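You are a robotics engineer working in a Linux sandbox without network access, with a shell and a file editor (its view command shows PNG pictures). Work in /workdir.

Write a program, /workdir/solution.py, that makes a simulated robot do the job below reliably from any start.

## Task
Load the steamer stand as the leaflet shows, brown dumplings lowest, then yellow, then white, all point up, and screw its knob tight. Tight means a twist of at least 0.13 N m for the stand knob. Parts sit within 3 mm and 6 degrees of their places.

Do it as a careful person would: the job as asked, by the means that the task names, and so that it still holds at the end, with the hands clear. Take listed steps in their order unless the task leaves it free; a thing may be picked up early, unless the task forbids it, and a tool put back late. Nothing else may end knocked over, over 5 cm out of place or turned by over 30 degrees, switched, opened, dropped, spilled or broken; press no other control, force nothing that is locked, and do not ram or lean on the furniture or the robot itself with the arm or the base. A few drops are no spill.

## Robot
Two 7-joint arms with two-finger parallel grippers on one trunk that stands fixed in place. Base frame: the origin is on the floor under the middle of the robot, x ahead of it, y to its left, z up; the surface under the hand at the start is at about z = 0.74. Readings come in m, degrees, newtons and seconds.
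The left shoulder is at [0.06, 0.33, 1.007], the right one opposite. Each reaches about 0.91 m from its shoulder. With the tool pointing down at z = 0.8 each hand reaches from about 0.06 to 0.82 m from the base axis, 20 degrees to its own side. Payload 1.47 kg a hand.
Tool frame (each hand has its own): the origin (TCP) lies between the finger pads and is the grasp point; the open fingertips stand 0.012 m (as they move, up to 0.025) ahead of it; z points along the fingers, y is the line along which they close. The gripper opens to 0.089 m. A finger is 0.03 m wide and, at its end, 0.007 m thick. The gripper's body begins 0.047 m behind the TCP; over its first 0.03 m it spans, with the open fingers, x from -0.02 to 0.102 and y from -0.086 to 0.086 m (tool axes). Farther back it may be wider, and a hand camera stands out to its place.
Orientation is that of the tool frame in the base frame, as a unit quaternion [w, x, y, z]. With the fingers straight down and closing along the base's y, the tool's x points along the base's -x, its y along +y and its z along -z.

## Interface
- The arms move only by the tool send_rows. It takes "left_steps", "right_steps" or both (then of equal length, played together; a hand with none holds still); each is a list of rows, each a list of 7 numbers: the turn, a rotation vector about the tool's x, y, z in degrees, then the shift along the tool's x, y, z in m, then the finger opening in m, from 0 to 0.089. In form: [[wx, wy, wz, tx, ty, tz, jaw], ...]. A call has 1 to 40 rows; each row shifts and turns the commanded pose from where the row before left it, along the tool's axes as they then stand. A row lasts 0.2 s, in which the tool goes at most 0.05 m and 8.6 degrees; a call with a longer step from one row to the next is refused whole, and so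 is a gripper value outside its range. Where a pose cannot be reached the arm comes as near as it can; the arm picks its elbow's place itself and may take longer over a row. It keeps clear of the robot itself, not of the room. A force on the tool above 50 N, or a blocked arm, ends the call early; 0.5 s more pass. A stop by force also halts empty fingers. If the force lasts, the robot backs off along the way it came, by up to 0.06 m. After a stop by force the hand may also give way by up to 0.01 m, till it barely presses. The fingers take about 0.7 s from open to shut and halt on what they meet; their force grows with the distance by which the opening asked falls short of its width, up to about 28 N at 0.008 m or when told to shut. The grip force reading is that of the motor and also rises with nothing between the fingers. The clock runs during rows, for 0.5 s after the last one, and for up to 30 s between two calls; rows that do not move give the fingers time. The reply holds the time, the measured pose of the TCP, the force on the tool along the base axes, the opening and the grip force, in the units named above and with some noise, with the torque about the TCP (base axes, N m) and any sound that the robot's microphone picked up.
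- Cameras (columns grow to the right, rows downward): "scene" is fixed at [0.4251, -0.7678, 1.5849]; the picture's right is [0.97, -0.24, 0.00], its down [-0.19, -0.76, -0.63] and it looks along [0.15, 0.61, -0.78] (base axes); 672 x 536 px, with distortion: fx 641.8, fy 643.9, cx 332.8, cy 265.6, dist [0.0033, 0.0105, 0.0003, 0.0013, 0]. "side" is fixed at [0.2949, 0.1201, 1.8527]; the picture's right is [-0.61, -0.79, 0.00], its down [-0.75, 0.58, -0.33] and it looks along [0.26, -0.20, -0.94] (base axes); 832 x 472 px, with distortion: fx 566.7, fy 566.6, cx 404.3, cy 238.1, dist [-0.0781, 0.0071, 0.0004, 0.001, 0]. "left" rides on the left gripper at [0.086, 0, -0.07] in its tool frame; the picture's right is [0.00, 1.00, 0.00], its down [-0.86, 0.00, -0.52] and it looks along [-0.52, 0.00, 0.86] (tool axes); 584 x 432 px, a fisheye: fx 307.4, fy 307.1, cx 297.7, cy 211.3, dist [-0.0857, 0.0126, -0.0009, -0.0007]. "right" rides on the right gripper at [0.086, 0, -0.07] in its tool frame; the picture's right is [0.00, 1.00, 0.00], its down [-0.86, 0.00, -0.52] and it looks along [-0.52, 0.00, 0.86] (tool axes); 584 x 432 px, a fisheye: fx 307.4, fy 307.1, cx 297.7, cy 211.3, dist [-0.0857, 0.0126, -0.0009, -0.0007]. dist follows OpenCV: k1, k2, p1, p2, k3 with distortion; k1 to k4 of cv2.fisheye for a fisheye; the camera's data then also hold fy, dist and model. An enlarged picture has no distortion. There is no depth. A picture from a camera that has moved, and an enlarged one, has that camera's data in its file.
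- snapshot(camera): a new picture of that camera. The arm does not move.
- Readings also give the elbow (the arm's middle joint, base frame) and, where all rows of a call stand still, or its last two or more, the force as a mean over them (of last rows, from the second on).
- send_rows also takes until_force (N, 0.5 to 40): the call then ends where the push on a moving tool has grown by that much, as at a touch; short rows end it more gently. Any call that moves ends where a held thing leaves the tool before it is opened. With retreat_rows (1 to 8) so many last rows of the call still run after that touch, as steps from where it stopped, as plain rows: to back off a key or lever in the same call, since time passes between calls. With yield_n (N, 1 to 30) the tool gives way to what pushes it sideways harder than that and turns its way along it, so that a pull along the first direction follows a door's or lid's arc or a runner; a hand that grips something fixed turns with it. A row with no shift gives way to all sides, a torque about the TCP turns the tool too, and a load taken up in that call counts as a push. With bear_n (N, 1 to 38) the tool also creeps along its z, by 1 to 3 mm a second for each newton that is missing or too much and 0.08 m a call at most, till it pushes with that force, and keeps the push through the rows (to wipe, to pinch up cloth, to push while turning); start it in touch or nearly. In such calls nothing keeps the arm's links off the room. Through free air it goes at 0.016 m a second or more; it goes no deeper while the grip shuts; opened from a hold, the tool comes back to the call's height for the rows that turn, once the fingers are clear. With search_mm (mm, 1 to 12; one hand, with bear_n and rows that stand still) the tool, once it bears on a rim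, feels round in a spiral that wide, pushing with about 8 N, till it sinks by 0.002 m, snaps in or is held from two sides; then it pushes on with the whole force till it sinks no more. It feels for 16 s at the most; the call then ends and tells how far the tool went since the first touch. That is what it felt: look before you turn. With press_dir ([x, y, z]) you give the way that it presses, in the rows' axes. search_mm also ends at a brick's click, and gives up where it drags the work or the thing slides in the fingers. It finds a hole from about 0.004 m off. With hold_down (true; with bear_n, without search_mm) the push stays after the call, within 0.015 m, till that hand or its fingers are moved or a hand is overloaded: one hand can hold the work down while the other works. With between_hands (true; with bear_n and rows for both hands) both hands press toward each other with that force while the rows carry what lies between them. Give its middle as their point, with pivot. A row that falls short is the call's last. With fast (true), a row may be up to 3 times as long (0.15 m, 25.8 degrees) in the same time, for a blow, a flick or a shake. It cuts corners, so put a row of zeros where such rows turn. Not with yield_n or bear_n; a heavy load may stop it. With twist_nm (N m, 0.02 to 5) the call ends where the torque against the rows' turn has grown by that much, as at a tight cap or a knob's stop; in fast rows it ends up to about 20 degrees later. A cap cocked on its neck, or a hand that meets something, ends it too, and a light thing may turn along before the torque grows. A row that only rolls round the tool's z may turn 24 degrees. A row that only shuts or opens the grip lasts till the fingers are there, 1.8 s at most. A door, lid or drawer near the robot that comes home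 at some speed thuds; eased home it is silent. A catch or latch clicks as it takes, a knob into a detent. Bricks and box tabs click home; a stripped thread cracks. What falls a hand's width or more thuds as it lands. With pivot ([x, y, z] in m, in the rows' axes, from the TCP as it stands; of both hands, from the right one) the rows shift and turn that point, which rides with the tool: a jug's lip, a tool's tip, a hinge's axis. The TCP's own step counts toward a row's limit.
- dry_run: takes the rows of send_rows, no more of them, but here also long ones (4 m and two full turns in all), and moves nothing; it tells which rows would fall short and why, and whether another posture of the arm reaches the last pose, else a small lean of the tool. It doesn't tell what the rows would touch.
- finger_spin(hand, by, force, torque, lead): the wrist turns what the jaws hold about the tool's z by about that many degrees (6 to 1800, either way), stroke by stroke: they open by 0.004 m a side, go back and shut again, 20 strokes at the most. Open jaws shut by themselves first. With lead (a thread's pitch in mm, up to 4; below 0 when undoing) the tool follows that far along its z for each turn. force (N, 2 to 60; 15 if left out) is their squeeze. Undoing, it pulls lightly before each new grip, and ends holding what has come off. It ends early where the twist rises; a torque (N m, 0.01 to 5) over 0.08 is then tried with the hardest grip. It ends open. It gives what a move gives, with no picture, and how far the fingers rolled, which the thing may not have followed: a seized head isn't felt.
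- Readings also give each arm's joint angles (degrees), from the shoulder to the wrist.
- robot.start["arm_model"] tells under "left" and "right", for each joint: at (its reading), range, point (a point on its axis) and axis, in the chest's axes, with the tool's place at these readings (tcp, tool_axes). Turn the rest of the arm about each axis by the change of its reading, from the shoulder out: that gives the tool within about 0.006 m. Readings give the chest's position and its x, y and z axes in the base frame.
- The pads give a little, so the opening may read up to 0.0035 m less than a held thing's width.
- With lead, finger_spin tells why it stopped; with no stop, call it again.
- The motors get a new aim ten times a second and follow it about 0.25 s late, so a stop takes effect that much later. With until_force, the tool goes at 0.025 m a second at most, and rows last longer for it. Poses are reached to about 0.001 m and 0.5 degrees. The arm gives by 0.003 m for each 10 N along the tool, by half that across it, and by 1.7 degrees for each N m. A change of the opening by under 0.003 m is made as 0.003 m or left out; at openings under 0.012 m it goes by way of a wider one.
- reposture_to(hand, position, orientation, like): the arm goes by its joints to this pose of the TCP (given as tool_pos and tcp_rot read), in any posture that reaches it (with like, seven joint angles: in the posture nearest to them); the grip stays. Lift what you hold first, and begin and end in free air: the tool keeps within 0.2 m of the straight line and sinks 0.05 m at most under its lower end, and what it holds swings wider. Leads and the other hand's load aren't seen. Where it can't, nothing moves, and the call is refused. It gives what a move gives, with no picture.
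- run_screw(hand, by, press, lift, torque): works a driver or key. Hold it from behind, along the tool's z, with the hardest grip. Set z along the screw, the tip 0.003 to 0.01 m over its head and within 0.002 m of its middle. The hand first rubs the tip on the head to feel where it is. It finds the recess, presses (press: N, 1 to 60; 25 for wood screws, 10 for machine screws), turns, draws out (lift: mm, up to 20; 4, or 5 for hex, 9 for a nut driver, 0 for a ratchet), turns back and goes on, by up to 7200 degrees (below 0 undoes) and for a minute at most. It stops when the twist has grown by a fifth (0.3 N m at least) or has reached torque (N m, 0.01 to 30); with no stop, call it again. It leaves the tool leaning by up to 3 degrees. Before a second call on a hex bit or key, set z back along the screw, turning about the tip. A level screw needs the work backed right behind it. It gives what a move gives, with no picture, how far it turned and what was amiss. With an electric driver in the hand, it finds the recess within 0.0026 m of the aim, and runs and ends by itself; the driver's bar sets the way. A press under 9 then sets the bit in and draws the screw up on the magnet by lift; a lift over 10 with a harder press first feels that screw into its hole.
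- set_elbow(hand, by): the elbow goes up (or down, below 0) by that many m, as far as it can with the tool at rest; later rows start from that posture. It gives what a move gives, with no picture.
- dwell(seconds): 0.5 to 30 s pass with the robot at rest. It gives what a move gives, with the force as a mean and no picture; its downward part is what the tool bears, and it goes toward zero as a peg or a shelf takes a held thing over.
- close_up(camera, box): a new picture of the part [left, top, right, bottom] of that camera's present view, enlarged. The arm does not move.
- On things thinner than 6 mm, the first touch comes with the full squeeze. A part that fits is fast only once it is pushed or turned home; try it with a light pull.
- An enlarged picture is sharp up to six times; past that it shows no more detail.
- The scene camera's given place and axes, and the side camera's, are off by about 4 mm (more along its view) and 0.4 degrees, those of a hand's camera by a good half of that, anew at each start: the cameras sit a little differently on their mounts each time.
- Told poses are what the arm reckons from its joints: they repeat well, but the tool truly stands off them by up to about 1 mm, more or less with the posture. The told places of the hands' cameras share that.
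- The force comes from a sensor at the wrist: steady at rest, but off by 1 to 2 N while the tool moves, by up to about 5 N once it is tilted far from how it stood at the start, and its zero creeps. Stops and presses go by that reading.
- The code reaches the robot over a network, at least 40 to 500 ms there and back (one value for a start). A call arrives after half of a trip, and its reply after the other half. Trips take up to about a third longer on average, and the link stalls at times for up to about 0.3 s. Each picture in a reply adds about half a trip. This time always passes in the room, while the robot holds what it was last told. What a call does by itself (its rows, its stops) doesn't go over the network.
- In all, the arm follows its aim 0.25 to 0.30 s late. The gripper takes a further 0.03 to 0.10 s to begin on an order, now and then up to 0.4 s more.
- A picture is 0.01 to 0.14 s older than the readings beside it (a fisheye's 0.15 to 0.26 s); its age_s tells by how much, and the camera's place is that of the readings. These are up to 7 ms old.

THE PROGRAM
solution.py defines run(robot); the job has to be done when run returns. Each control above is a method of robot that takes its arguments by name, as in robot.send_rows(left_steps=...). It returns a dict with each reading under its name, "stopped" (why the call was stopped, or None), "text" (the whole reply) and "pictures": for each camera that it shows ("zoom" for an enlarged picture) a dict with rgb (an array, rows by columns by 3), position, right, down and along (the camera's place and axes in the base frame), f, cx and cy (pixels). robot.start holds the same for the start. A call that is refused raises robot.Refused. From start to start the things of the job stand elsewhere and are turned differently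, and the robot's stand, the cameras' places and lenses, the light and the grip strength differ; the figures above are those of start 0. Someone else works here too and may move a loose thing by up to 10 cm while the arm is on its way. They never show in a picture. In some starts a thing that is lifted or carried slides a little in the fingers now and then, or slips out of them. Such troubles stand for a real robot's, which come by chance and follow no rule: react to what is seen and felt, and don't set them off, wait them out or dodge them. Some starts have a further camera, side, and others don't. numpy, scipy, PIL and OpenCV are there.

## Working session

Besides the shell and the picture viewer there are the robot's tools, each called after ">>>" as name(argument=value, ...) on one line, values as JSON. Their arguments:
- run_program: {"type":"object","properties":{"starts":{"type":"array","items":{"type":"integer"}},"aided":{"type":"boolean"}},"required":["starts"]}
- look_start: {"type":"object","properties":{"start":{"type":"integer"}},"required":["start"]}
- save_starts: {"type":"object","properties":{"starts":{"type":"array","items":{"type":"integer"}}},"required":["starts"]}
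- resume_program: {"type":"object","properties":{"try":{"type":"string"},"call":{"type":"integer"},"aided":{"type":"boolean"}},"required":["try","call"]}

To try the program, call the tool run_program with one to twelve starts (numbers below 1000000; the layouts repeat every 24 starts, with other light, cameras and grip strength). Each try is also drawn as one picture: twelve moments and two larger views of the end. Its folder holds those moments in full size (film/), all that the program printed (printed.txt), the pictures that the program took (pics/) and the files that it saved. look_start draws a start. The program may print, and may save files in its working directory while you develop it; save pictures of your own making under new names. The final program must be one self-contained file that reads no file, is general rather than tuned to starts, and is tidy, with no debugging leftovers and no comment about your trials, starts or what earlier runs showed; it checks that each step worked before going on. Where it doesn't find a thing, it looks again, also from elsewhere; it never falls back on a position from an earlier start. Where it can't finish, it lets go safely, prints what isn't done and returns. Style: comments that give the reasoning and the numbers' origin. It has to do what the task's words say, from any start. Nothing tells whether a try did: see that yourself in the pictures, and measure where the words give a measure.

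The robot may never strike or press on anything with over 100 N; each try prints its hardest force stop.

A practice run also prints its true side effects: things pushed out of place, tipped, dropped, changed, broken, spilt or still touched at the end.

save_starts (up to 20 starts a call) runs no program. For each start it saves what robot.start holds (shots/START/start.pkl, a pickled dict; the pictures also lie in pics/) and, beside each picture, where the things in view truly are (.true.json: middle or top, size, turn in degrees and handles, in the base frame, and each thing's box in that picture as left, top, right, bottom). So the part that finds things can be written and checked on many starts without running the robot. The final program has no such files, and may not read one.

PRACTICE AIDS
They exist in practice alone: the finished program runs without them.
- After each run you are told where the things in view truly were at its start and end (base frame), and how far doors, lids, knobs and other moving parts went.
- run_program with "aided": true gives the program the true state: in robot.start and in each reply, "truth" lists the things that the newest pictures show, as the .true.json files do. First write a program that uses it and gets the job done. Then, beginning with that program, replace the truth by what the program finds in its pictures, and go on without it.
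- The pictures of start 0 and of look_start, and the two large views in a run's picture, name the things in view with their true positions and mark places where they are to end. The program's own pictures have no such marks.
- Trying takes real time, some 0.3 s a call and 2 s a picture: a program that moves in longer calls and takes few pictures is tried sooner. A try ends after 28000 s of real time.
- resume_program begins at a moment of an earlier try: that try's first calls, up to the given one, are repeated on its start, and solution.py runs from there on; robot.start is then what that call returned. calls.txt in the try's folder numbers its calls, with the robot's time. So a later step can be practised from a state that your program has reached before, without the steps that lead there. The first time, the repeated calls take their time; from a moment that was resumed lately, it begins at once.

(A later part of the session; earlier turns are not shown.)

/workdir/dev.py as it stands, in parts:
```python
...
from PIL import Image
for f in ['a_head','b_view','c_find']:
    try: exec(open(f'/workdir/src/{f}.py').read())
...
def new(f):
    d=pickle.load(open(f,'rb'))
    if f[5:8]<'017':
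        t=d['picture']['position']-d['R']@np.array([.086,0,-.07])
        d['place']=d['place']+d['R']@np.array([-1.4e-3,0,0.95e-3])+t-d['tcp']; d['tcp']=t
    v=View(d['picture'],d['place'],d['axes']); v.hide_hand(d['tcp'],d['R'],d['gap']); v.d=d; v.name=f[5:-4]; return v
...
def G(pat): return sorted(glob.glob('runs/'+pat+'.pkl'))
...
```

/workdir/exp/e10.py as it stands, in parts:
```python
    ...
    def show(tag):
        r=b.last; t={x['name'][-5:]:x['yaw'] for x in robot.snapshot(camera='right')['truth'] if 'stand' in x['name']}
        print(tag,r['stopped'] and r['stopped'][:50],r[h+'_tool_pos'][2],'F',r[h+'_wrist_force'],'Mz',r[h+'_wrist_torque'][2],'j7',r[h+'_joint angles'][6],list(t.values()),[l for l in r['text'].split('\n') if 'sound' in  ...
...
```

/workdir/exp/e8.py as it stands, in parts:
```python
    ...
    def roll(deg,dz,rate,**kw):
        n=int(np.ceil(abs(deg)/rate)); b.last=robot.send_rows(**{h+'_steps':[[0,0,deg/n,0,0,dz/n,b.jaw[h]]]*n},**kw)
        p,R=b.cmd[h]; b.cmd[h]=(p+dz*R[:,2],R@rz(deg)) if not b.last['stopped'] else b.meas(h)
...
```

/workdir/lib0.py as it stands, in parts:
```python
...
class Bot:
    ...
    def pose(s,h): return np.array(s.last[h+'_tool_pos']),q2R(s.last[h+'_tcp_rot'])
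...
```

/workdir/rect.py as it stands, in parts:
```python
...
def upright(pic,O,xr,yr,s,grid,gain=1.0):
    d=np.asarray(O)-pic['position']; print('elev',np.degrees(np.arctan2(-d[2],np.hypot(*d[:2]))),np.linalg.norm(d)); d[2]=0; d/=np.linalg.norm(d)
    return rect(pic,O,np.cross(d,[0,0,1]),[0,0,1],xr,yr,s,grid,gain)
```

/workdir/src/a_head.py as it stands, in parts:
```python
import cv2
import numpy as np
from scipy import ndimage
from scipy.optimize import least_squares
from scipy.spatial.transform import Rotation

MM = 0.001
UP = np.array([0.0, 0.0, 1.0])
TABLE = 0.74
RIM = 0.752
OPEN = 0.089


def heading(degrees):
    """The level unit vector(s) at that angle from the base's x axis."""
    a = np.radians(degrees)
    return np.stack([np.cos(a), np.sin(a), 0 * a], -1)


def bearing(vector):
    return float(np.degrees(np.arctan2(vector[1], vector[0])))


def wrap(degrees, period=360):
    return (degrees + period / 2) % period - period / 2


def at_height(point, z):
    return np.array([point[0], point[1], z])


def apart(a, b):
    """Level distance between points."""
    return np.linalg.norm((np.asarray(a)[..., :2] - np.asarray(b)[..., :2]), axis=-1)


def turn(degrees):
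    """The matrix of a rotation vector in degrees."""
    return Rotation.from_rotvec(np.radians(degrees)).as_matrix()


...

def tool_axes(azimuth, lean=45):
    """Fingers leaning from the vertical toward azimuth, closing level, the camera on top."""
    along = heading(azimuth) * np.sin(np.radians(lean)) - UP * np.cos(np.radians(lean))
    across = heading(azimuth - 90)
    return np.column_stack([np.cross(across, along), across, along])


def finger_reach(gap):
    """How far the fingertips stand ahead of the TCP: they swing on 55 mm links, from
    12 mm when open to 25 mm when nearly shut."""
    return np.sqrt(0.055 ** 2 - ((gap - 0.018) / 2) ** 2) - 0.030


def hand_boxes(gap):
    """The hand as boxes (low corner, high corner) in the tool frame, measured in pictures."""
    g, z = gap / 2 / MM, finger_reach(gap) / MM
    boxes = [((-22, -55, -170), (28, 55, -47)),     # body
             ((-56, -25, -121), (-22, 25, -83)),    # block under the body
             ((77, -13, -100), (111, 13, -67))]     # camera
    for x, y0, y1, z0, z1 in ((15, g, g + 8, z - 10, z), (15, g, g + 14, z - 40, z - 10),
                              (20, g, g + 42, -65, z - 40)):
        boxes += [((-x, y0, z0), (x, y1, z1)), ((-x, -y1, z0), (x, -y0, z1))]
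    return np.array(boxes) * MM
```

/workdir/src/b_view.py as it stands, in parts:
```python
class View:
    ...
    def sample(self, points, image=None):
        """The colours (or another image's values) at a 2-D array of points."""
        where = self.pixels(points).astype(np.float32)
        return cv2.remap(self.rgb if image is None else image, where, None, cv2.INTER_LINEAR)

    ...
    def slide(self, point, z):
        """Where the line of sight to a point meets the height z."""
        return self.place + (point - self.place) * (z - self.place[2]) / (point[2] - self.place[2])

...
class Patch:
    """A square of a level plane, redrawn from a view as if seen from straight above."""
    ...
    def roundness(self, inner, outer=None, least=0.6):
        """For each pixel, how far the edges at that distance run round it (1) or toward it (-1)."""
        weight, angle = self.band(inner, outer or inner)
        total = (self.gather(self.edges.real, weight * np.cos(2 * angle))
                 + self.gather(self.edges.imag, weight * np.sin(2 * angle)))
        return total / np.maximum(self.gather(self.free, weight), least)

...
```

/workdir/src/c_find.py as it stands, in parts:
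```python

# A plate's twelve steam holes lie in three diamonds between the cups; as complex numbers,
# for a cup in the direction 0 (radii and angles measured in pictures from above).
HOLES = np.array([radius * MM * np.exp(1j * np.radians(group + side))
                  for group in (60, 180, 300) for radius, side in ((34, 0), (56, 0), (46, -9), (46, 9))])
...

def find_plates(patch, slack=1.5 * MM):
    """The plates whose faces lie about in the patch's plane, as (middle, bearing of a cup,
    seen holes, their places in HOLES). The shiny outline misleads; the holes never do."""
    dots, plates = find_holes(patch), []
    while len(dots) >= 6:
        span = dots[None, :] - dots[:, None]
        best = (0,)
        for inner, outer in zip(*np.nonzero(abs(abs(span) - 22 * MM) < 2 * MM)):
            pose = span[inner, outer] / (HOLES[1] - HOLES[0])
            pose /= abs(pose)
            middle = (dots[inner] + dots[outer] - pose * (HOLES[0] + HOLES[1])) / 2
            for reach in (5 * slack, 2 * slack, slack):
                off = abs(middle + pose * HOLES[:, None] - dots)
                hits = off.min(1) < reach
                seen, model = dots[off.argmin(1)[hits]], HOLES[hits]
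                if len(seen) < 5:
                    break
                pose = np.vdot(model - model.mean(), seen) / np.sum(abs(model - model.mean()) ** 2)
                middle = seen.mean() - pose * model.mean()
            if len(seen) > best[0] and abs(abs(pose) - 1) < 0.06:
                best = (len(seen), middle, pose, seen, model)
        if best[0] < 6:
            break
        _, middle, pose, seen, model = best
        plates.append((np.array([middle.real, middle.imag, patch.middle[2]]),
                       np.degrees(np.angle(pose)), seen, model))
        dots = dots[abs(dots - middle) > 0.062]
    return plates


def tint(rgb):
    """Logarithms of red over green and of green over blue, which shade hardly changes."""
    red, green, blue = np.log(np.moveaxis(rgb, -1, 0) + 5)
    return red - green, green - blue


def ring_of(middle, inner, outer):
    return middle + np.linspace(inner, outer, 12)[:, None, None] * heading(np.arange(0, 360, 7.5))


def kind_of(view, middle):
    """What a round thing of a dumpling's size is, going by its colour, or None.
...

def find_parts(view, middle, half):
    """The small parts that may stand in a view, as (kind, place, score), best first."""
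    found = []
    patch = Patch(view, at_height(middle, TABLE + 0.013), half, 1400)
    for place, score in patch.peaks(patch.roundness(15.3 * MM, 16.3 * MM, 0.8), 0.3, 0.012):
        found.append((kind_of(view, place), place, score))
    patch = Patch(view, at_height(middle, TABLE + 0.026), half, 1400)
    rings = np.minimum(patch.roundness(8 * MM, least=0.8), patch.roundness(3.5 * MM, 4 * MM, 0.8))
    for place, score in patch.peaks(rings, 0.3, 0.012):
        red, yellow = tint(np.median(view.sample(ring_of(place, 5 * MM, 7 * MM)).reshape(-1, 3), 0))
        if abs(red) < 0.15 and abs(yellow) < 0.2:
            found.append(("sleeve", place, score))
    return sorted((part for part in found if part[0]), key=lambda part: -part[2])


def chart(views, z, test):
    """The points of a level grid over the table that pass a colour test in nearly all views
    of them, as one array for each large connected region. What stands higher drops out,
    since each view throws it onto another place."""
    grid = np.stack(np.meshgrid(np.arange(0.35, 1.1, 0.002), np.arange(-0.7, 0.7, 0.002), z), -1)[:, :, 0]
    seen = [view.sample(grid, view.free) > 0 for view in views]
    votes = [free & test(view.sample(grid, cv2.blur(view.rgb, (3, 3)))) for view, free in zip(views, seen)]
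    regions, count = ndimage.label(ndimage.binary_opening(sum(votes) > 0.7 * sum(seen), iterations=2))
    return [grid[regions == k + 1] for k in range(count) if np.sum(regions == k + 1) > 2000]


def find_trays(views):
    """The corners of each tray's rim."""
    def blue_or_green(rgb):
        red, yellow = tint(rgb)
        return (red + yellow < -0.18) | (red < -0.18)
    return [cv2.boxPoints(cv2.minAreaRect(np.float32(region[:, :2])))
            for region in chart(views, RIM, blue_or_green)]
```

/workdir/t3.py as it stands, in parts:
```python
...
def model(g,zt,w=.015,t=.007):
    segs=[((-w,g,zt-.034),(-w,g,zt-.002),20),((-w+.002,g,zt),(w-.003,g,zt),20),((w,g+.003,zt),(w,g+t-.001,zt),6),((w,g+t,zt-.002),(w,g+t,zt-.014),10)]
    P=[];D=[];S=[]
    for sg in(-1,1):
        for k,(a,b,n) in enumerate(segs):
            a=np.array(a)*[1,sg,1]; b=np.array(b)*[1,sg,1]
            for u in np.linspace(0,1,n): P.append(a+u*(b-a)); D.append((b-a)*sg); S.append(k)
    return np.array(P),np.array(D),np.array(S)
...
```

View /workdir/m1.png

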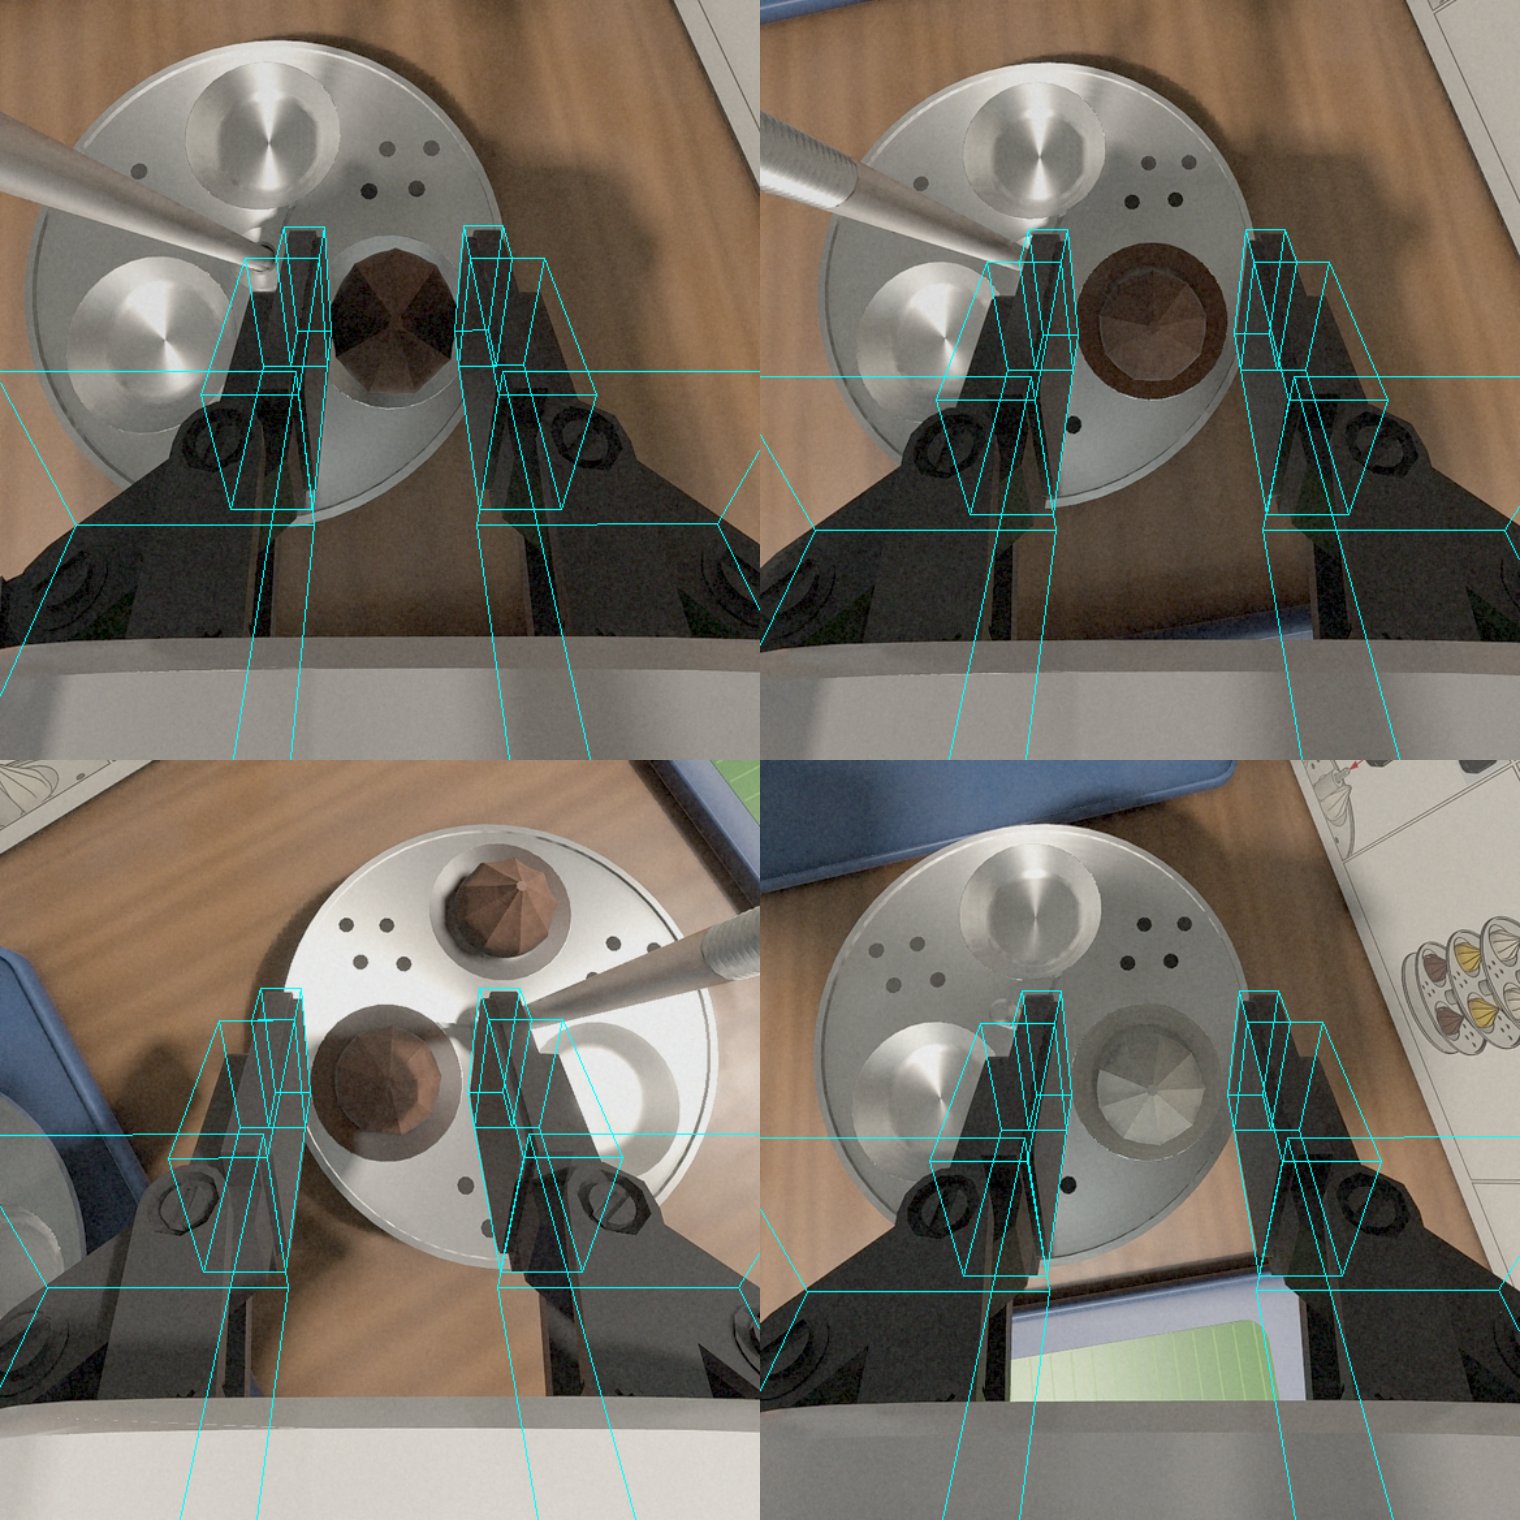

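```bash
cd /workdir && python3 - <<'E'
s=open('src/a_head.py').read()
s=s.replace('''import cv2
''','''"""Loads the steamer stand and screws its knob tight."""
from dataclasses import dataclass, field

import cv2
''')
s=s.replace('''TABLE = 0.74
RIM = 0.752
OPEN = 0.089
''','''OPEN = 0.089

# Heights, measured in pictures and by touch; they belong to the table and the steamer.
TABLE, TRAY, RIM = 0.740, 0.744, 0.752      # the table, a tray's floor, a tray's rim
BOSS, ROD_TOP = 0.754, 0.899                # where the first plate rests, where the rod ends
STOREY = 0.044                              # a plate and a sleeve, 22 mm each
FACE = 0.012                                # a plate's face over its underside
CUP_OUT, CUP_DEPTH = 0.0375, 0.0095         # a cup's distance from the rod, and its depth
COLOURS = ("brown", "yellow", "white")


@dataclass
class Shape:
    steps: tuple    # the outline as (radius, height) of stacked cylinders
    grip: float     # how far over the underside the pads' low corners go
    width: float    # the opening that is read while it is held
    jaw: float      # the opening to ask for


# A dumpling dents at 7 N; asking for 2 mm under the opening read presses it with 3 to 4.5 N.
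DUMPLING = Shape(((0.0165, 0.016), (0.011, 0.024), (0.004, 0.0315)), 0.005, 0.029, 0.027)
SHAPES = {"plate": Shape(((0.065, 0.015), (0.008, 0.022)), 0.0135, 0.0156, 0),
          "sleeve": Shape(((0.008, 0.022),), 0.008, 0.0156, 0),
          "knob": Shape(((0.0155, 0.028),), 0.009, 0.030, 0),
          **dict.fromkeys(COLOURS, DUMPLING)}
''')
s=s.replace('''    for x, y0, y1, z0, z1 in ((15, g, g + 8, z - 10, z), (15, g, g + 14, z - 40, z - 10),
                              (20, g, g + 42, -65, z - 40)):''','''    for x, y0, y1, z0, z1 in ((15, g, g + 8, z - 13, z), (15, g, g + 14, z - 40, z - 13),
                              (20, g, g + 42, -65, z - 40)):''')
s=s.replace('''def tool_axes(''','''def upright(axis):
    """The least rotation that stands an axis upright."""
    hinge = np.cross(axis, UP)
    return turn(hinge * tilt_of(axis) / max(np.linalg.norm(hinge), 1e-9))


def tilt_of(axis):
    return float(np.degrees(np.arctan2(np.hypot(axis[0], axis[1]), axis[2])))


def tool_axes(''')
s=s.replace('''def hand_boxes(''','''def corner_pose(point, azimuth, gap):
    """The pose (TCP, axes) with the pads' low corners either side of point.

    Leaning 45 degrees, the hand reaches into a cup beside the rod and in among the
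    dumplings, and its camera looks straight down on what it holds.
    """
    axes = tool_axes(azimuth)
    return point - axes @ (-0.015, 0, finger_reach(gap)), axes


def moved(pose, by):
    return pose[0] + by, pose[1]


def hand_boxes(''')
open('src/a_head.py','w').write(s)

s=open('src/b_view.py').read()
s+='''
    def best(self, score, within):
        """The highest peak of a score near the patch's middle, as (point, score)."""
        peaks = self.peaks(score, 0, MM)
        return next((peak for peak in peaks if apart(peak[0], self.middle) < within), (self.middle, 0))
'''
open('src/b_view.py','w').write(s)

s=open('src/c_find.py').read()
s=s.replace('''    """The plates whose faces lie about in the patch's plane, as (middle, bearing of a cup,
    seen holes, their places in HOLES). The shiny outline misleads; the holes never do."""''','''    """The plates whose faces lie about in the patch's plane. Their shiny outlines mislead,
    so they are found by the pattern of their holes."""''')
s=s.replace('''        plates.append((np.array([middle.real, middle.imag, patch.middle[2]]),
                       np.degrees(np.angle(pose)), seen, model))
''','''        plates.append(fit_plate(patch, middle, pose, seen, model))
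''')
s=s.replace('''

# A plate's twelve''','''

@dataclass(eq=False)
class Part:
    kind: str
    foot: np.ndarray        # the middle of its underside
    score: float = 1.0      # how surely it was seen
    axis: np.ndarray = field(default_factory=UP.copy)
    cup: float = 0.0        # of a plate: the bearing of one of its cups


# A plate's twelve''')
s=s.replace('''def find_plates(''','''def fit_plate(patch, middle, pose, seen, model):
    """A plate's place and lean from the perspective of its holes."""
    pixels = patch.view.pixels(np.column_stack([seen.real, seen.imag, np.full(len(seen), patch.middle[2])]))
    holes = np.column_stack([model.real, model.imag, np.zeros(len(model))])

    def misfit(p):    # few holes tell little about the lean, which is then taken as level
        points = p[:3] * MM + holes @ (turn([*p[3:5], 0]) @ turn(UP * p[5])).T
        return np.r_[(patch.view.pixels(points) - pixels).ravel(), 0.1 * p[3:5]]

    p = least_squares(misfit, [middle.real / MM, middle.imag / MM, patch.middle[2] / MM, 0, 0,
                               np.degrees(np.angle(pose))], loss="soft_l1").x
    axis = turn([*p[3:5], 0])[:, 2]
    return Part("plate", p[:3] * MM - FACE * axis, len(seen) / 12, axis, p[5])


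def find_plates(''')
a=s.index('def find_parts('); b=s.index('def chart(')
s=s[:a]+'''def find_parts(view, middle, half):
    """The dumplings, sleeves and knobs that seem to stand on the table or the trays."""
    found = []
    patch = Patch(view, at_height(middle, TRAY + 0.009), half, 1400)
    for place, score in patch.peaks(patch.roundness(15.3 * MM, 16.3 * MM, 0.8), 0.3, 0.012):
        found.append(Part(kind_of(view, place), at_height(place, TRAY), score))
    patch = Patch(view, at_height(middle, TRAY + 0.022), half, 1400)
    rings = np.minimum(patch.roundness(8 * MM, least=0.8), patch.roundness(3.5 * MM, 4 * MM, 0.8))
    for place, score in patch.peaks(rings, 0.3, 0.012):
        red, yellow = tint(np.median(view.sample(ring_of(place, 5 * MM, 7 * MM)).reshape(-1, 3), 0))
        if abs(red) < 0.15 and abs(yellow) < 0.2:
            found.append(Part("sleeve", at_height(place, TRAY), score))
    return [part for part in found if part.kind]


def find_ring(view, near, within, *radii, scale=3000):
    """The middle of level concentric rings of these radii, and how well they show."""
    patch = Patch(view, near, within + max(radii) + 0.003, scale)
    return patch.best(np.mean([patch.roundness(radius) for radius in radii], 0), within)


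def find_point(view, band, within=0.012):
    """Where the pleats of a dumpling meet, given the middle of its widest band, and how
    clearly: seen from there, its shading changes in sharp steps."""
    patch = Patch(view, band, within + 0.011, 5000)
    grey = np.log(cv2.GaussianBlur(patch.rgb.mean(2), (0, 0), 0.8) + 10)
    body = np.float32(apart(patch.points, band) < 0.0145) * patch.free
    steps = np.arange(-within, within, 0.4 * MM)
    tries = np.stack(np.meshgrid(steps, steps), -1).reshape(-1, 1, 2)
    total, count = 0, 0
    for radius in np.arange(2.5, 10, 0.5) * MM:
        where = np.float32((tries + radius * heading(np.arange(0, 365, 5))[:, :2]) * patch.scale + patch.half)
        inside = cv2.remap(body, where, None, cv2.INTER_LINEAR)
        inside = inside[:, 1:] * inside[:, :-1]
        total += inside * np.clip(np.diff(cv2.remap(grey, where, None, cv2.INTER_LINEAR), axis=1), -0.15, 0.15)
        count += inside
    sharp = np.sqrt(((total / (count + 3)) ** 2).sum(1))
    return band + np.r_[tries[sharp.argmax(), 0], 0], sharp.max() / np.percentile(sharp, 90)


def find_dumpling(view, foot, within):
    """The dumpling that stands, more or less upright, near foot. Its band is 32 mm wide
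    10 mm over the underside, and its point lies 21.5 mm from the band's middle."""
    band, score = find_ring(view, foot + 0.010 * UP, within, 15.3 * MM, 15.9 * MM)
    sight, clear = find_point(view, band)
    point = view.slide(sight, band[2] + 0.0215)
    for _ in range(3):    # a leaning point is lower
        point = view.slide(sight, band[2] + np.sqrt(max(0.0215 ** 2 - apart(point, band) ** 2, 0)))
    axis = (point - band) / np.linalg.norm(point - band)
    part = Part(kind_of(view, band), band - 0.010 * axis, score, axis)
    part.clear = clear
    return part


def find_upright(view, kind, foot, within):
    """The sleeve or the knob near foot, by the rings of its top."""
    height = SHAPES[kind].steps[-1][1]
    radii = (8 * MM, 3.5 * MM, 4.5 * MM) if kind == "sleeve" else (12 * MM, 14.5 * MM)
    top, score = find_ring(view, foot + height * UP, within, *radii)
    return Part(kind, top - height * UP, score)


'''+s[b:]
s=s.replace('''    regions, count = ndimage.label(ndimage.binary_opening(sum(votes) > 0.7 * sum(seen), iterations=2))
    return [grid[regions == k + 1] for k in range(count) if np.sum(regions == k + 1) > 2000]
''','''    passed = ndimage.binary_opening(sum(votes) > 0.7 * sum(seen), iterations=2)
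    regions, count = ndimage.label(ndimage.binary_dilation(passed, iterations=bridge))
    regions = [grid[passed & (regions == k + 1)] for k in range(count)]
    return [region for region in regions if len(region) > 4000]
''').replace('def chart(views, z, test):','def chart(views, z, test, bridge=1):')
s=s.replace("chart(views, RIM, blue_or_green)]","chart(views, RIM, blue_or_green, bridge=15)]")
s+='''

def find_table(views):
    """The corners (low, high) of the wood that was seen."""
    def wood(rgb):
        red, yellow = tint(rgb)
        return (red > 0.17) & (yellow < 0.7)
    return np.percentile(max(chart(views, TABLE, wood, bridge=15), key=len)[:, :2], (0.2, 99.8), axis=0)


def find_leaflet(views):
    """The ends (right, left) of the leaflet's front foot, or None."""
    def paper(rgb):
        red, yellow = tint(rgb)
        return (abs(red) < 0.17) & (abs(yellow - 0.08) < 0.2)
    def behind(region):
        return np.sum((region[:, 0] > 0.75) & (abs(region[:, 1]) < 0.35))
    region = max(chart(views, TABLE, paper), key=behind, default=None)
    if region is None or behind(region) < 2000:
        return None
    y = np.unique(region[:, 1])
    x = ndimage.minimum(region[:, 0], np.searchsorted(y, region[:, 1]), np.arange(len(y)))
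    slope, offset = siegelslopes(x, y)
    straight = y[abs(x - offset - slope * y) < 0.008]
    return np.array([[offset + slope * end, end, TABLE] for end in (straight.min(), straight.max())])
'''
open('src/c_find.py','w').write(s)
s=open('src/a_head.py').read()
s=s.replace("from scipy.spatial.transform import Rotation\n","from scipy.spatial.transform import Rotation\nfrom scipy.stats import siegelslopes\n")
open('src/a_head.py','w').write(s)
E
cat > src/d_scene.py <<'E'


def posts(points, radius, top):
    """Obstacles are upright cylinders that stand on the table: rows of x, y, radius, top."""
    points = np.atleast_2d(points)
    return np.column_stack(np.broadcast_arrays(points[:, 0], points[:, 1], radius, top))


def clearance(balls, obstacles):
    """The least distance of balls (rows of x, y, z, radius) from obstacles, up to 5 cm."""
    low, high = (balls[:, :3] - balls[:, 3:]).min(0) - 0.05, (balls[:, :3] + balls[:, 3:]).max(0) + 0.05
    near = obstacles[(obstacles[:, 3] > low[2]) & np.all(obstacles[:, :2] + obstacles[:, 2:3] > low[:2], 1)
                     & np.all(obstacles[:, :2] - obstacles[:, 2:3] < high[:2], 1)]
    balls = balls[balls[:, 2] - balls[:, 3] < near[:, 3].max(initial=0) + 0.05]
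    beside = cdist(balls[:, :2], near[:, :2]) - near[:, 2]
    above = balls[:, 2:3] - near[:, 3]
    gaps = np.hypot(np.maximum(beside, 0), np.maximum(above, 0)) + np.minimum(np.maximum(beside, above), 0)
    return (gaps - balls[:, 3:]).min(initial=0.05)


class Scene:
    """What is known of the table."""

    def __init__(self, views):
        self.bounds, self.trays = find_table(views), find_trays(views)
        self.rims = np.vstack([posts(np.linspace(a, b, 80), 0.003, RIM) for corners in self.trays
                               for a, b in zip(corners, np.roll(corners, 1, 0))] + [np.zeros((0, 4))])
        self.leaflet = np.zeros((0, 4))
        foot = find_leaflet(views)
        if foot is not None:    # a tent 0.19 deep and 0.265 high, whose front rises at 60 degrees
            back = heading(bearing(foot[1] - foot[0]) - 90)
            self.leaflet = np.vstack([posts(np.linspace(*foot, 43) + depth * back, 0.008,
                                            TABLE + min(0.015 + 1.73 * depth, 0.27))
                                      for depth in np.arange(0, 0.2, 0.012)])
        self.stand = None   # the rod's foot
        self.plates = 0     # how many are on the rod
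        self.cup = None     # the bearing of one of their cups
        self.parts = []     # the loose ones
        self.loaded = []    # the dumplings on the top plate

    @property
    def face(self):
        """The height of the top plate's face."""
        return BOSS + FACE + STOREY * (self.plates - 1)

    def cups(self):
        return at_height(self.stand, self.face - CUP_DEPTH) + CUP_OUT * heading(self.cup + np.arange(0, 360, 120))

    def floor(self, point):
        inside = any(cv2.pointPolygonTest(corners, (float(point[0]), float(point[1])), False) > 0
                     for corners in self.trays)
        return TRAY if inside else TABLE

    def obstacles(self, without=None):
        found = [self.rims, self.leaflet]
        for part in self.parts + self.loaded:
            if part is not without:
                found += [posts(part.foot, radius, part.foot[2] + top) for radius, top in SHAPES[part.kind].steps]
        if self.stand is not None:
            found += [posts(self.stand, 0.003, ROD_TOP), posts(self.stand, 0.06, TRAY + 0.003)]
        if self.plates:
            found += [posts(self.stand, 0.065, self.face), posts(self.stand, 0.008, self.face + 0.01),
                      posts(self.stand + 0.064 * heading(np.arange(0, 360, 3)), 0.001, self.face + 0.003)]
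        return np.vstack(found)

    def hidden(self, view, point):
        """Whether the leaflet, whose drawings look like parts, or the stand is in the way."""
        screens = self.leaflet if self.stand is None else np.vstack(
            [self.leaflet, posts(self.stand, 0.06, self.face if self.plates else BOSS + 0.005)])
        sight = np.linspace(at_height(point, TABLE + 0.015), view.place, 60)
        return clearance(np.column_stack([sight, np.zeros(60)]), screens) < 0

    def find_stand(self, views, middles, half):
        """Looks for the stand's foot, or for its top plate; tells whether it was there."""
        if self.plates:
            found = [plate for view, middle in zip(views, middles)
                     for plate in find_plates(Patch(view, at_height(middle, self.face), half))
                     if abs(plate.foot[2] + FACE - self.face) < 0.007 and apart(plate.foot, self.stand) < 0.125]
            if found:
                plate = max(found, key=lambda plate: plate.score)
                self.stand, self.cup = at_height(plate.foot, TABLE), plate.cup
            return bool(found)
        patches = [Patch(view, at_height(middle, TRAY), half, 800) for view, middle in zip(views, middles)]
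        found = [peak for patch in patches for peak in patch.peaks(patch.roundness(0.0595, least=0.8), 0.6, 0.05)
                 if all(apart(peak[0], part.foot) > 0.06 for part in self.parts if part.kind == "plate")]
        if found:
            self.stand = at_height(max(found, key=lambda peak: peak[1])[0], TABLE)
        return bool(found)

    def update(self, views, middles, half):
        """Replaces what was known of the loose parts wherever these views show the table."""
        def shown(part):
            rim = ring_of(part.foot, 0, SHAPES[part.kind].steps[0][0] + 0.005)
            return any(np.all(abs(rim - middle)[..., :2] < half) and view.sample(rim, view.free).all()
                       and not self.hidden(view, part.foot) for view, middle in zip(views, middles))

        found = []
        for view, middle in zip(views, middles):
            plates = find_plates(Patch(view, at_height(middle, TRAY + FACE), half))
            for part in plates + find_parts(view, middle, half):
                slant = apart(part.foot, view.place) / (view.place[2] - TABLE)
                part.score *= 1 - 0.3 * min(slant, 1)    # a view from straight above counts most
                if np.all((self.bounds[0] < part.foot[:2]) & (part.foot[:2] < self.bounds[1])):
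                    if not self.hidden(view, part.foot):
                        found.append(part)
        found += [part for part in self.parts if not shown(part)]
        self.parts = []
        for part in sorted(found, key=lambda part: (part.kind != "plate", -part.score)):
            if all(apart(part.foot, other.foot) > (0.07 if other.kind == "plate" else 0.026) for other in self.parts):
                part.foot = at_height(part.foot, self.floor(part.foot))
                self.parts.append(part)
E
sed -i 's/^from scipy.spatial.transform import Rotation/from scipy.spatial.distance import cdist\nfrom scipy.spatial.transform import Rotation/' src/a_head.py
sed -i "s/for f in \['a_head','b_view','c_find'\]/for f in ['a_head','b_view','c_find','d_scene']/" dev.py
cat > t7.py <<'E'
from dev import *
import time
for s in sys.argv[1:]:
    t0=time.time()
    V=[new(f) for f in G(f'016_start{s}/v00[1-8]*')]; M=[v.d['point'] for v in V]
    sc=Scene(V); ok=sc.find_stand(V,M,.24); sc.update(V,M,.24)
    T={(t['name'],tuple(t['centre'])):t for v in V for t in v.d['truth']}
    st=[t['centre'] for t in T.values() if t['name']=='steamer stand'][0]
    out=[]
    for p in sorted(sc.parts,key=lambda p:p.kind):
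        t=min(T.values(),key=lambda t:apart(t['centre'],p.foot)); e=apart(t['centre'],p.foot)
        out.append('%s %.2f %s'%(p.kind[:2],p.score,'%.0f'%(e*1e3) if e<.01 and p.kind in t['name'] and abs(t['foot_top_z'][0]-p.foot[2])<.002 else '!!'+str(p.foot.round(3))))
    fl=find_leaflet(V)
    print(s,'%.0fs'%(time.time()-t0),ok,((sc.stand-st)[:2]*1e3).round(1),len(sc.trays),sc.bounds.ravel().round(2),'leaf',np.linalg.norm(fl[1]-fl[0]).round(3),len(out),'\n   ',' | '.join(out))
E
(python3 t7.py 0 3 5 6 26 > /tmp/a.txt 2>&1 & python3 t7.py 32 33 35 37 38 >/tmp/b.txt 2>&1; wait); cat /tmp/a.txt /tmp/b.txt
```

```text
0 6s True [ 1.8 -1.9] 2 [ 0.39 -0.6   1.06  0.59] leaf 0.417 22 
    br 0.63 1 | br 0.60 1 | br 0.43 6 | br 0.29 !![0.444 0.161 0.74 ] | br 0.29 !![ 0.41  -0.394  0.74 ] | br 0.26 !![ 0.413 -0.339  0.74 ] | pl 0.98 1 | pl 0.94 1 | pl 0.92 2 | sl 0.90 1 | sl 0.86 1 | sl 0.54 2 | sl 0.29 !![0.796 0.056 0.74 ] | sl 0.21 !![ 0.809 -0.065  0.74 ] | wh 0.81 1 | wh 0.80 1 | wh 0.80 1 | wh 0.53 !![ 0.641 -0.454  0.744] | wh 0.29 !![ 0.416 -0.275  0.74 ] | ye 0.75 1 | ye 0.68 2 | ye 0.66 1
3 7s True [-1.2 -1.2] 2 [ 0.38 -0.6   1.06  0.57] leaf 0.422 22 
    br 0.71 2 | br 0.64 2 | br 0.59 2 | br 0.22 !![0.801 0.204 0.74 ] | kn 0.57 !![ 0.739 -0.411  0.74 ] | kn 0.34 !![0.671 0.107 0.744] | pl 0.91 1 | pl 0.88 1 | pl 0.88 1 | sl 0.93 2 | sl 0.91 2 | sl 0.61 2 | sl 0.37 !![ 0.445 -0.449  0.74 ] | sl 0.32 !![0.771 0.134 0.74 ] | sl 0.30 !![ 0.445 -0.483  0.74 ] | wh 0.85 2 | wh 0.77 2 | wh 0.77 2 | wh 0.35 !![ 0.617 -0.456  0.74 ] | ye 0.78 2 | ye 0.77 2 | ye 0.73 2
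5 7s True [ 0.3 -2. ] 2 [ 0.39 -0.48  1.06  0.6 ] leaf 0.418 38 
    br 0.68 2 | br 0.65 2 | br 0.62 2 | br 0.39 !![0.608 0.178 0.74 ] | br 0.35 !![ 0.674 -0.461  0.74 ] | br 0.31 !![0.666 0.181 0.74 ] | br 0.31 !![ 0.492 -0.459  0.74 ] | br 0.30 !![0.595 0.032 0.74 ] | br 0.28 !![ 0.453 -0.462  0.74 ] | br 0.27 !![0.576 0.187 0.74 ] | kn 0.50 !![ 0.754 -0.005  0.74 ] | kn 0.44 !![0.727 0.204 0.744] | kn 0.33 !![ 0.449 -0.299  0.744] | kn 0.30 !![ 0.715 -0.291  0.744] | kn 0.28 !![0.61  0.218 0.744] | kn 0.27 !![0.482 0.51  0.744] | kn 0.25 !![0.625 0.344 0.744] | pl 0.96 2 | pl 0.94 3 | pl 0.93 2 | sl 0.86 1 | sl 0.79 1 | sl 0.72 2 | sl 0.41 !![0.636 0.176 0.74 ] | sl 0.40 !![0.564 0.045 0.74 ] | sl 0.35 !![ 0.423 -0.232  0.74 ] | sl 0.30 !![0.811 0.263 0.74 ] | sl 0.30 !![0.808 0.293 0.74 ] | wh 0.91 2 | wh 0.85 3 | wh 0.80 2 | wh 0.34 !![0.624 0.031 0.74 ] | wh 0.32 !![ 0.423 -0.462  0.74 ] | wh 0.27 !![ 0.609 -0.46   0.74 ] | wh 0.23 !![ 0.804 -0.086  0.74 ] | ye 0.80 2 | ye 0.77 2 | ye 0.71 4
6 6s True [-0.8 -0.7] 2 [ 0.44 -0.56  1.06  0.6 ] leaf 0.418 25 
    br 0.77 1 | br 0.74 1 | br 0.74 0 | br 0.30 !![0.458 0.2   0.74 ] | br 0.28 !![ 0.473 -0.287  0.74 ] | br 0.27 !![ 0.457 -0.24   0.74 ] | br 0.27 !![ 0.457 -0.509  0.74 ] | br 0.26 !![0.63  0.159 0.74 ] | kn 0.38 !![0.753 0.189 0.744] | kn 0.33 !![ 0.499 -0.041  0.744] | pl 0.96 1 | pl 0.94 2 | pl 0.91 0 | sl 0.82 1 | sl 0.80 1 | sl 0.66 1 | sl 0.28 !![0.863 0.313 0.74 ] | wh 0.87 1 | wh 0.81 1 | wh 0.74 2 | wh 0.66 !![ 0.722 -0.173  0.744] | wh 0.28 !![ 0.77  -0.04   0.744] | ye 0.82 1 | ye 0.76 1 | ye 0.66 1
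26 6s True [-1.2 -1. ] 2 [ 0.44 -0.53  1.06  0.6 ] leaf 0.42 25 
    br 0.71 2 | br 0.71 2 | br 0.44 6 | kn 0.60 !![ 0.758 -0.295  0.744] | kn 0.34 !![ 0.494 -0.048  0.744] | pl 0.94 3 | pl 0.93 2 | pl 0.93 2 | sl 0.81 0 | sl 0.80 1 | sl 0.67 1 | sl 0.34 !![0.842 0.273 0.74 ] | sl 0.32 !![ 0.618 -0.438  0.74 ] | sl 0.31 !![ 0.469 -0.276  0.74 ] | sl 0.28 !![0.453 0.195 0.74 ] | wh 0.86 0 | wh 0.79 1 | wh 0.69 3 | wh 0.32 !![ 0.467 -0.202  0.74 ] | wh 0.29 !![ 0.458 -0.239  0.74 ] | wh 0.28 !![ 0.456 -0.507  0.74 ] | wh 0.26 !![ 0.456 -0.032  0.74 ] | ye 0.76 2 | ye 0.73 2 | ye 0.70 2
32 7s True [ 0.2 -3.6] 2 [ 0.39 -0.58  1.06  0.6 ] leaf 0.421 32 
    br 0.73 1 | br 0.59 2 | br 0.48 4 | br 0.42 !![0.666 0.106 0.74 ] | br 0.33 !![0.629 0.104 0.74 ] | br 0.30 !![ 0.422 -0.22   0.74 ] | br 0.30 !![ 0.666 -0.41   0.74 ] | br 0.27 !![0.41  0.253 0.74 ] | br 0.23 !![0.929 0.335 0.74 ] | kn 0.43 !![0.709 0.138 0.744] | pl 0.93 1 | pl 0.88 1 | pl 0.86 0 | sl 0.86 1 | sl 0.82 2 | sl 0.52 4 | sl 0.31 !![0.804 0.191 0.74 ] | sl 0.30 !![0.8   0.224 0.74 ] | sl 0.28 !![0.586 0.014 0.74 ] | wh 0.80 1 | wh 0.75 1 | wh 0.73 2 | wh 0.56 !![ 0.71  -0.204  0.744] | wh 0.37 !![ 0.476 -0.293  0.744] | wh 0.33 !![0.412 0.154 0.74 ] | wh 0.32 !![ 0.421 -0.251  0.74 ] | wh 0.29 !![ 0.638 -0.049  0.74 ] | wh 0.28 !![ 0.721 -0.089  0.744] | wh 0.26 !![ 0.618 -0.102  0.744] | ye 0.82 1 | ye 0.80 1 | ye 0.78 3
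33 7s True [-1.3 -1.5] 2 [ 0.38 -0.53  1.06  0.6 ] leaf 0.424 26 
    br 0.75 1 | br 0.71 1 | br 0.70 1 | br 0.33 !![ 0.447 -0.507  0.74 ] | br 0.31 !![ 0.471 -0.381  0.74 ] | br 0.30 !![0.533 0.172 0.74 ] | kn 0.50 !![ 0.826 -0.189  0.74 ] | kn 0.39 !![0.669 0.204 0.744] | kn 0.37 !![ 0.652 -0.036  0.744] | pl 0.97 2 | pl 0.90 3 | pl 0.88 2 | pl 0.64 !![0.645 0.348 0.744] | sl 0.82 2 | sl 0.80 1 | sl 0.72 1 | sl 0.28 !![0.798 0.342 0.74 ] | sl 0.28 !![ 0.416 -0.461  0.74 ] | sl 0.27 !![0.515 0.028 0.74 ] | wh 0.82 1 | wh 0.80 2 | wh 0.73 1 | wh 0.29 !![ 0.451 -0.01   0.74 ] | ye 0.86 1 | ye 0.76 1 | ye 0.74 1
35 6s True [-0.2  0.3] 2 [ 0.44 -0.57  1.06  0.6 ] leaf 0.42 38 
    br 0.74 2 | br 0.71 3 | br 0.50 4 | br 0.34 !![0.704 0.15  0.74 ] | br 0.31 !![ 0.684 -0.024  0.74 ] | br 0.31 !![ 0.459 -0.179  0.74 ] | br 0.30 !![ 0.46 -0.14  0.74] | br 0.27 !![0.67  0.151 0.74 ] | br 0.26 !![ 0.458 -0.339  0.74 ] | kn 0.48 !![ 0.926 -0.236  0.74 ] | kn 0.34 !![ 0.49  -0.336  0.744] | kn 0.33 !![ 0.492 -0.049  0.744] | pl 0.93 0 | pl 0.91 1 | pl 0.90 1 | sl 0.82 2 | sl 0.79 3 | sl 0.73 3 | sl 0.46 !![0.673 0.002 0.74 ] | sl 0.32 !![0.852 0.274 0.74 ] | sl 0.27 !![0.621 0.168 0.744] | sl 0.27 !![0.85  0.227 0.74 ] | wh 0.82 3 | wh 0.79 4 | wh 0.74 4 | wh 0.40 !![ 0.459 -0.208  0.74 ] | wh 0.37 !![ 0.459 -0.242  0.74 ] | wh 0.31 !![ 0.46  -0.057  0.74 ] | wh 0.29 !![ 0.459 -0.276  0.74 ] | wh 0.29 !![ 0.458 -0.03   0.74 ] | wh 0.29 !![ 0.751 -0.333  0.744] | wh 0.28 !![ 0.458 -0.51   0.74 ] | wh 0.28 !![0.46  0.198 0.74 ] | wh 0.28 !![ 0.76  -0.051  0.744] | wh 0.22 !![ 0.798 -0.547  0.74 ] | ye 0.77 3 | ye 0.76 3 | ye 0.71 3
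37 6s True [0.1 0.2] 2 [ 0.39 -0.58  1.06  0.6 ] leaf 0.43 32 
    br 0.72 2 | br 0.62 4 | br 0.56 1 | br 0.37 !![ 0.647 -0.049  0.74 ] | br 0.31 !![ 0.565 -0.057  0.74 ] | br 0.30 !![0.661 0.07  0.74 ] | br 0.30 !![0.625 0.086 0.74 ] | br 0.28 !![0.843 0.336 0.74 ] | kn 0.69 !![ 0.715 -0.348  0.744] | pl 1.00 2 | pl 0.94 1 | pl 0.94 2 | sl 0.89 1 | sl 0.87 2 | sl 0.51 4 | sl 0.33 !![0.83 0.28 0.74] | sl 0.29 !![0.828 0.25  0.74 ] | sl 0.28 !![0.439 0.138 0.74 ] | wh 0.78 1 | wh 0.71 3 | wh 0.71 1 | wh 0.31 !![ 0.667 -0.409  0.74 ] | wh 0.29 !![ 0.422 -0.217  0.74 ] | wh 0.28 !![0.411 0.152 0.74 ] | wh 0.28 !![ 0.423 -0.249  0.74 ] | wh 0.28 !![ 0.426 -0.336  0.74 ] | wh 0.27 !![ 0.41  -0.001  0.74 ] | wh 0.25 !![ 0.423 -0.556  0.74 ] | wh 0.25 !![ 0.617 -0.103  0.744] | ye 0.77 1 | ye 0.74 0 | ye 0.63 3
38 6s True [ 0.2 -0.7] 2 [ 0.44 -0.6   1.06  0.59] leaf 0.416 22 
    br 0.69 4 | br 0.67 4 | br 0.57 5 | br 0.32 !![0.674 0.023 0.74 ] | br 0.24 !![ 0.694 -0.109  0.74 ] | kn 0.58 !![ 0.777 -0.402  0.744] | pl 0.99 0 | pl 0.94 1 | pl 0.89 1 | sl 0.89 3 | sl 0.87 3 | sl 0.77 3 | sl 0.29 !![0.852 0.067 0.74 ] | sl 0.28 !![0.855 0.035 0.74 ] | wh 0.84 2 | wh 0.79 3 | wh 0.75 2 | wh 0.38 !![ 0.458 -0.272  0.74 ] | wh 0.28 !![0.474 0.16  0.74 ] | ye 0.79 2 | ye 0.76 2 | ye 0.74 3
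```

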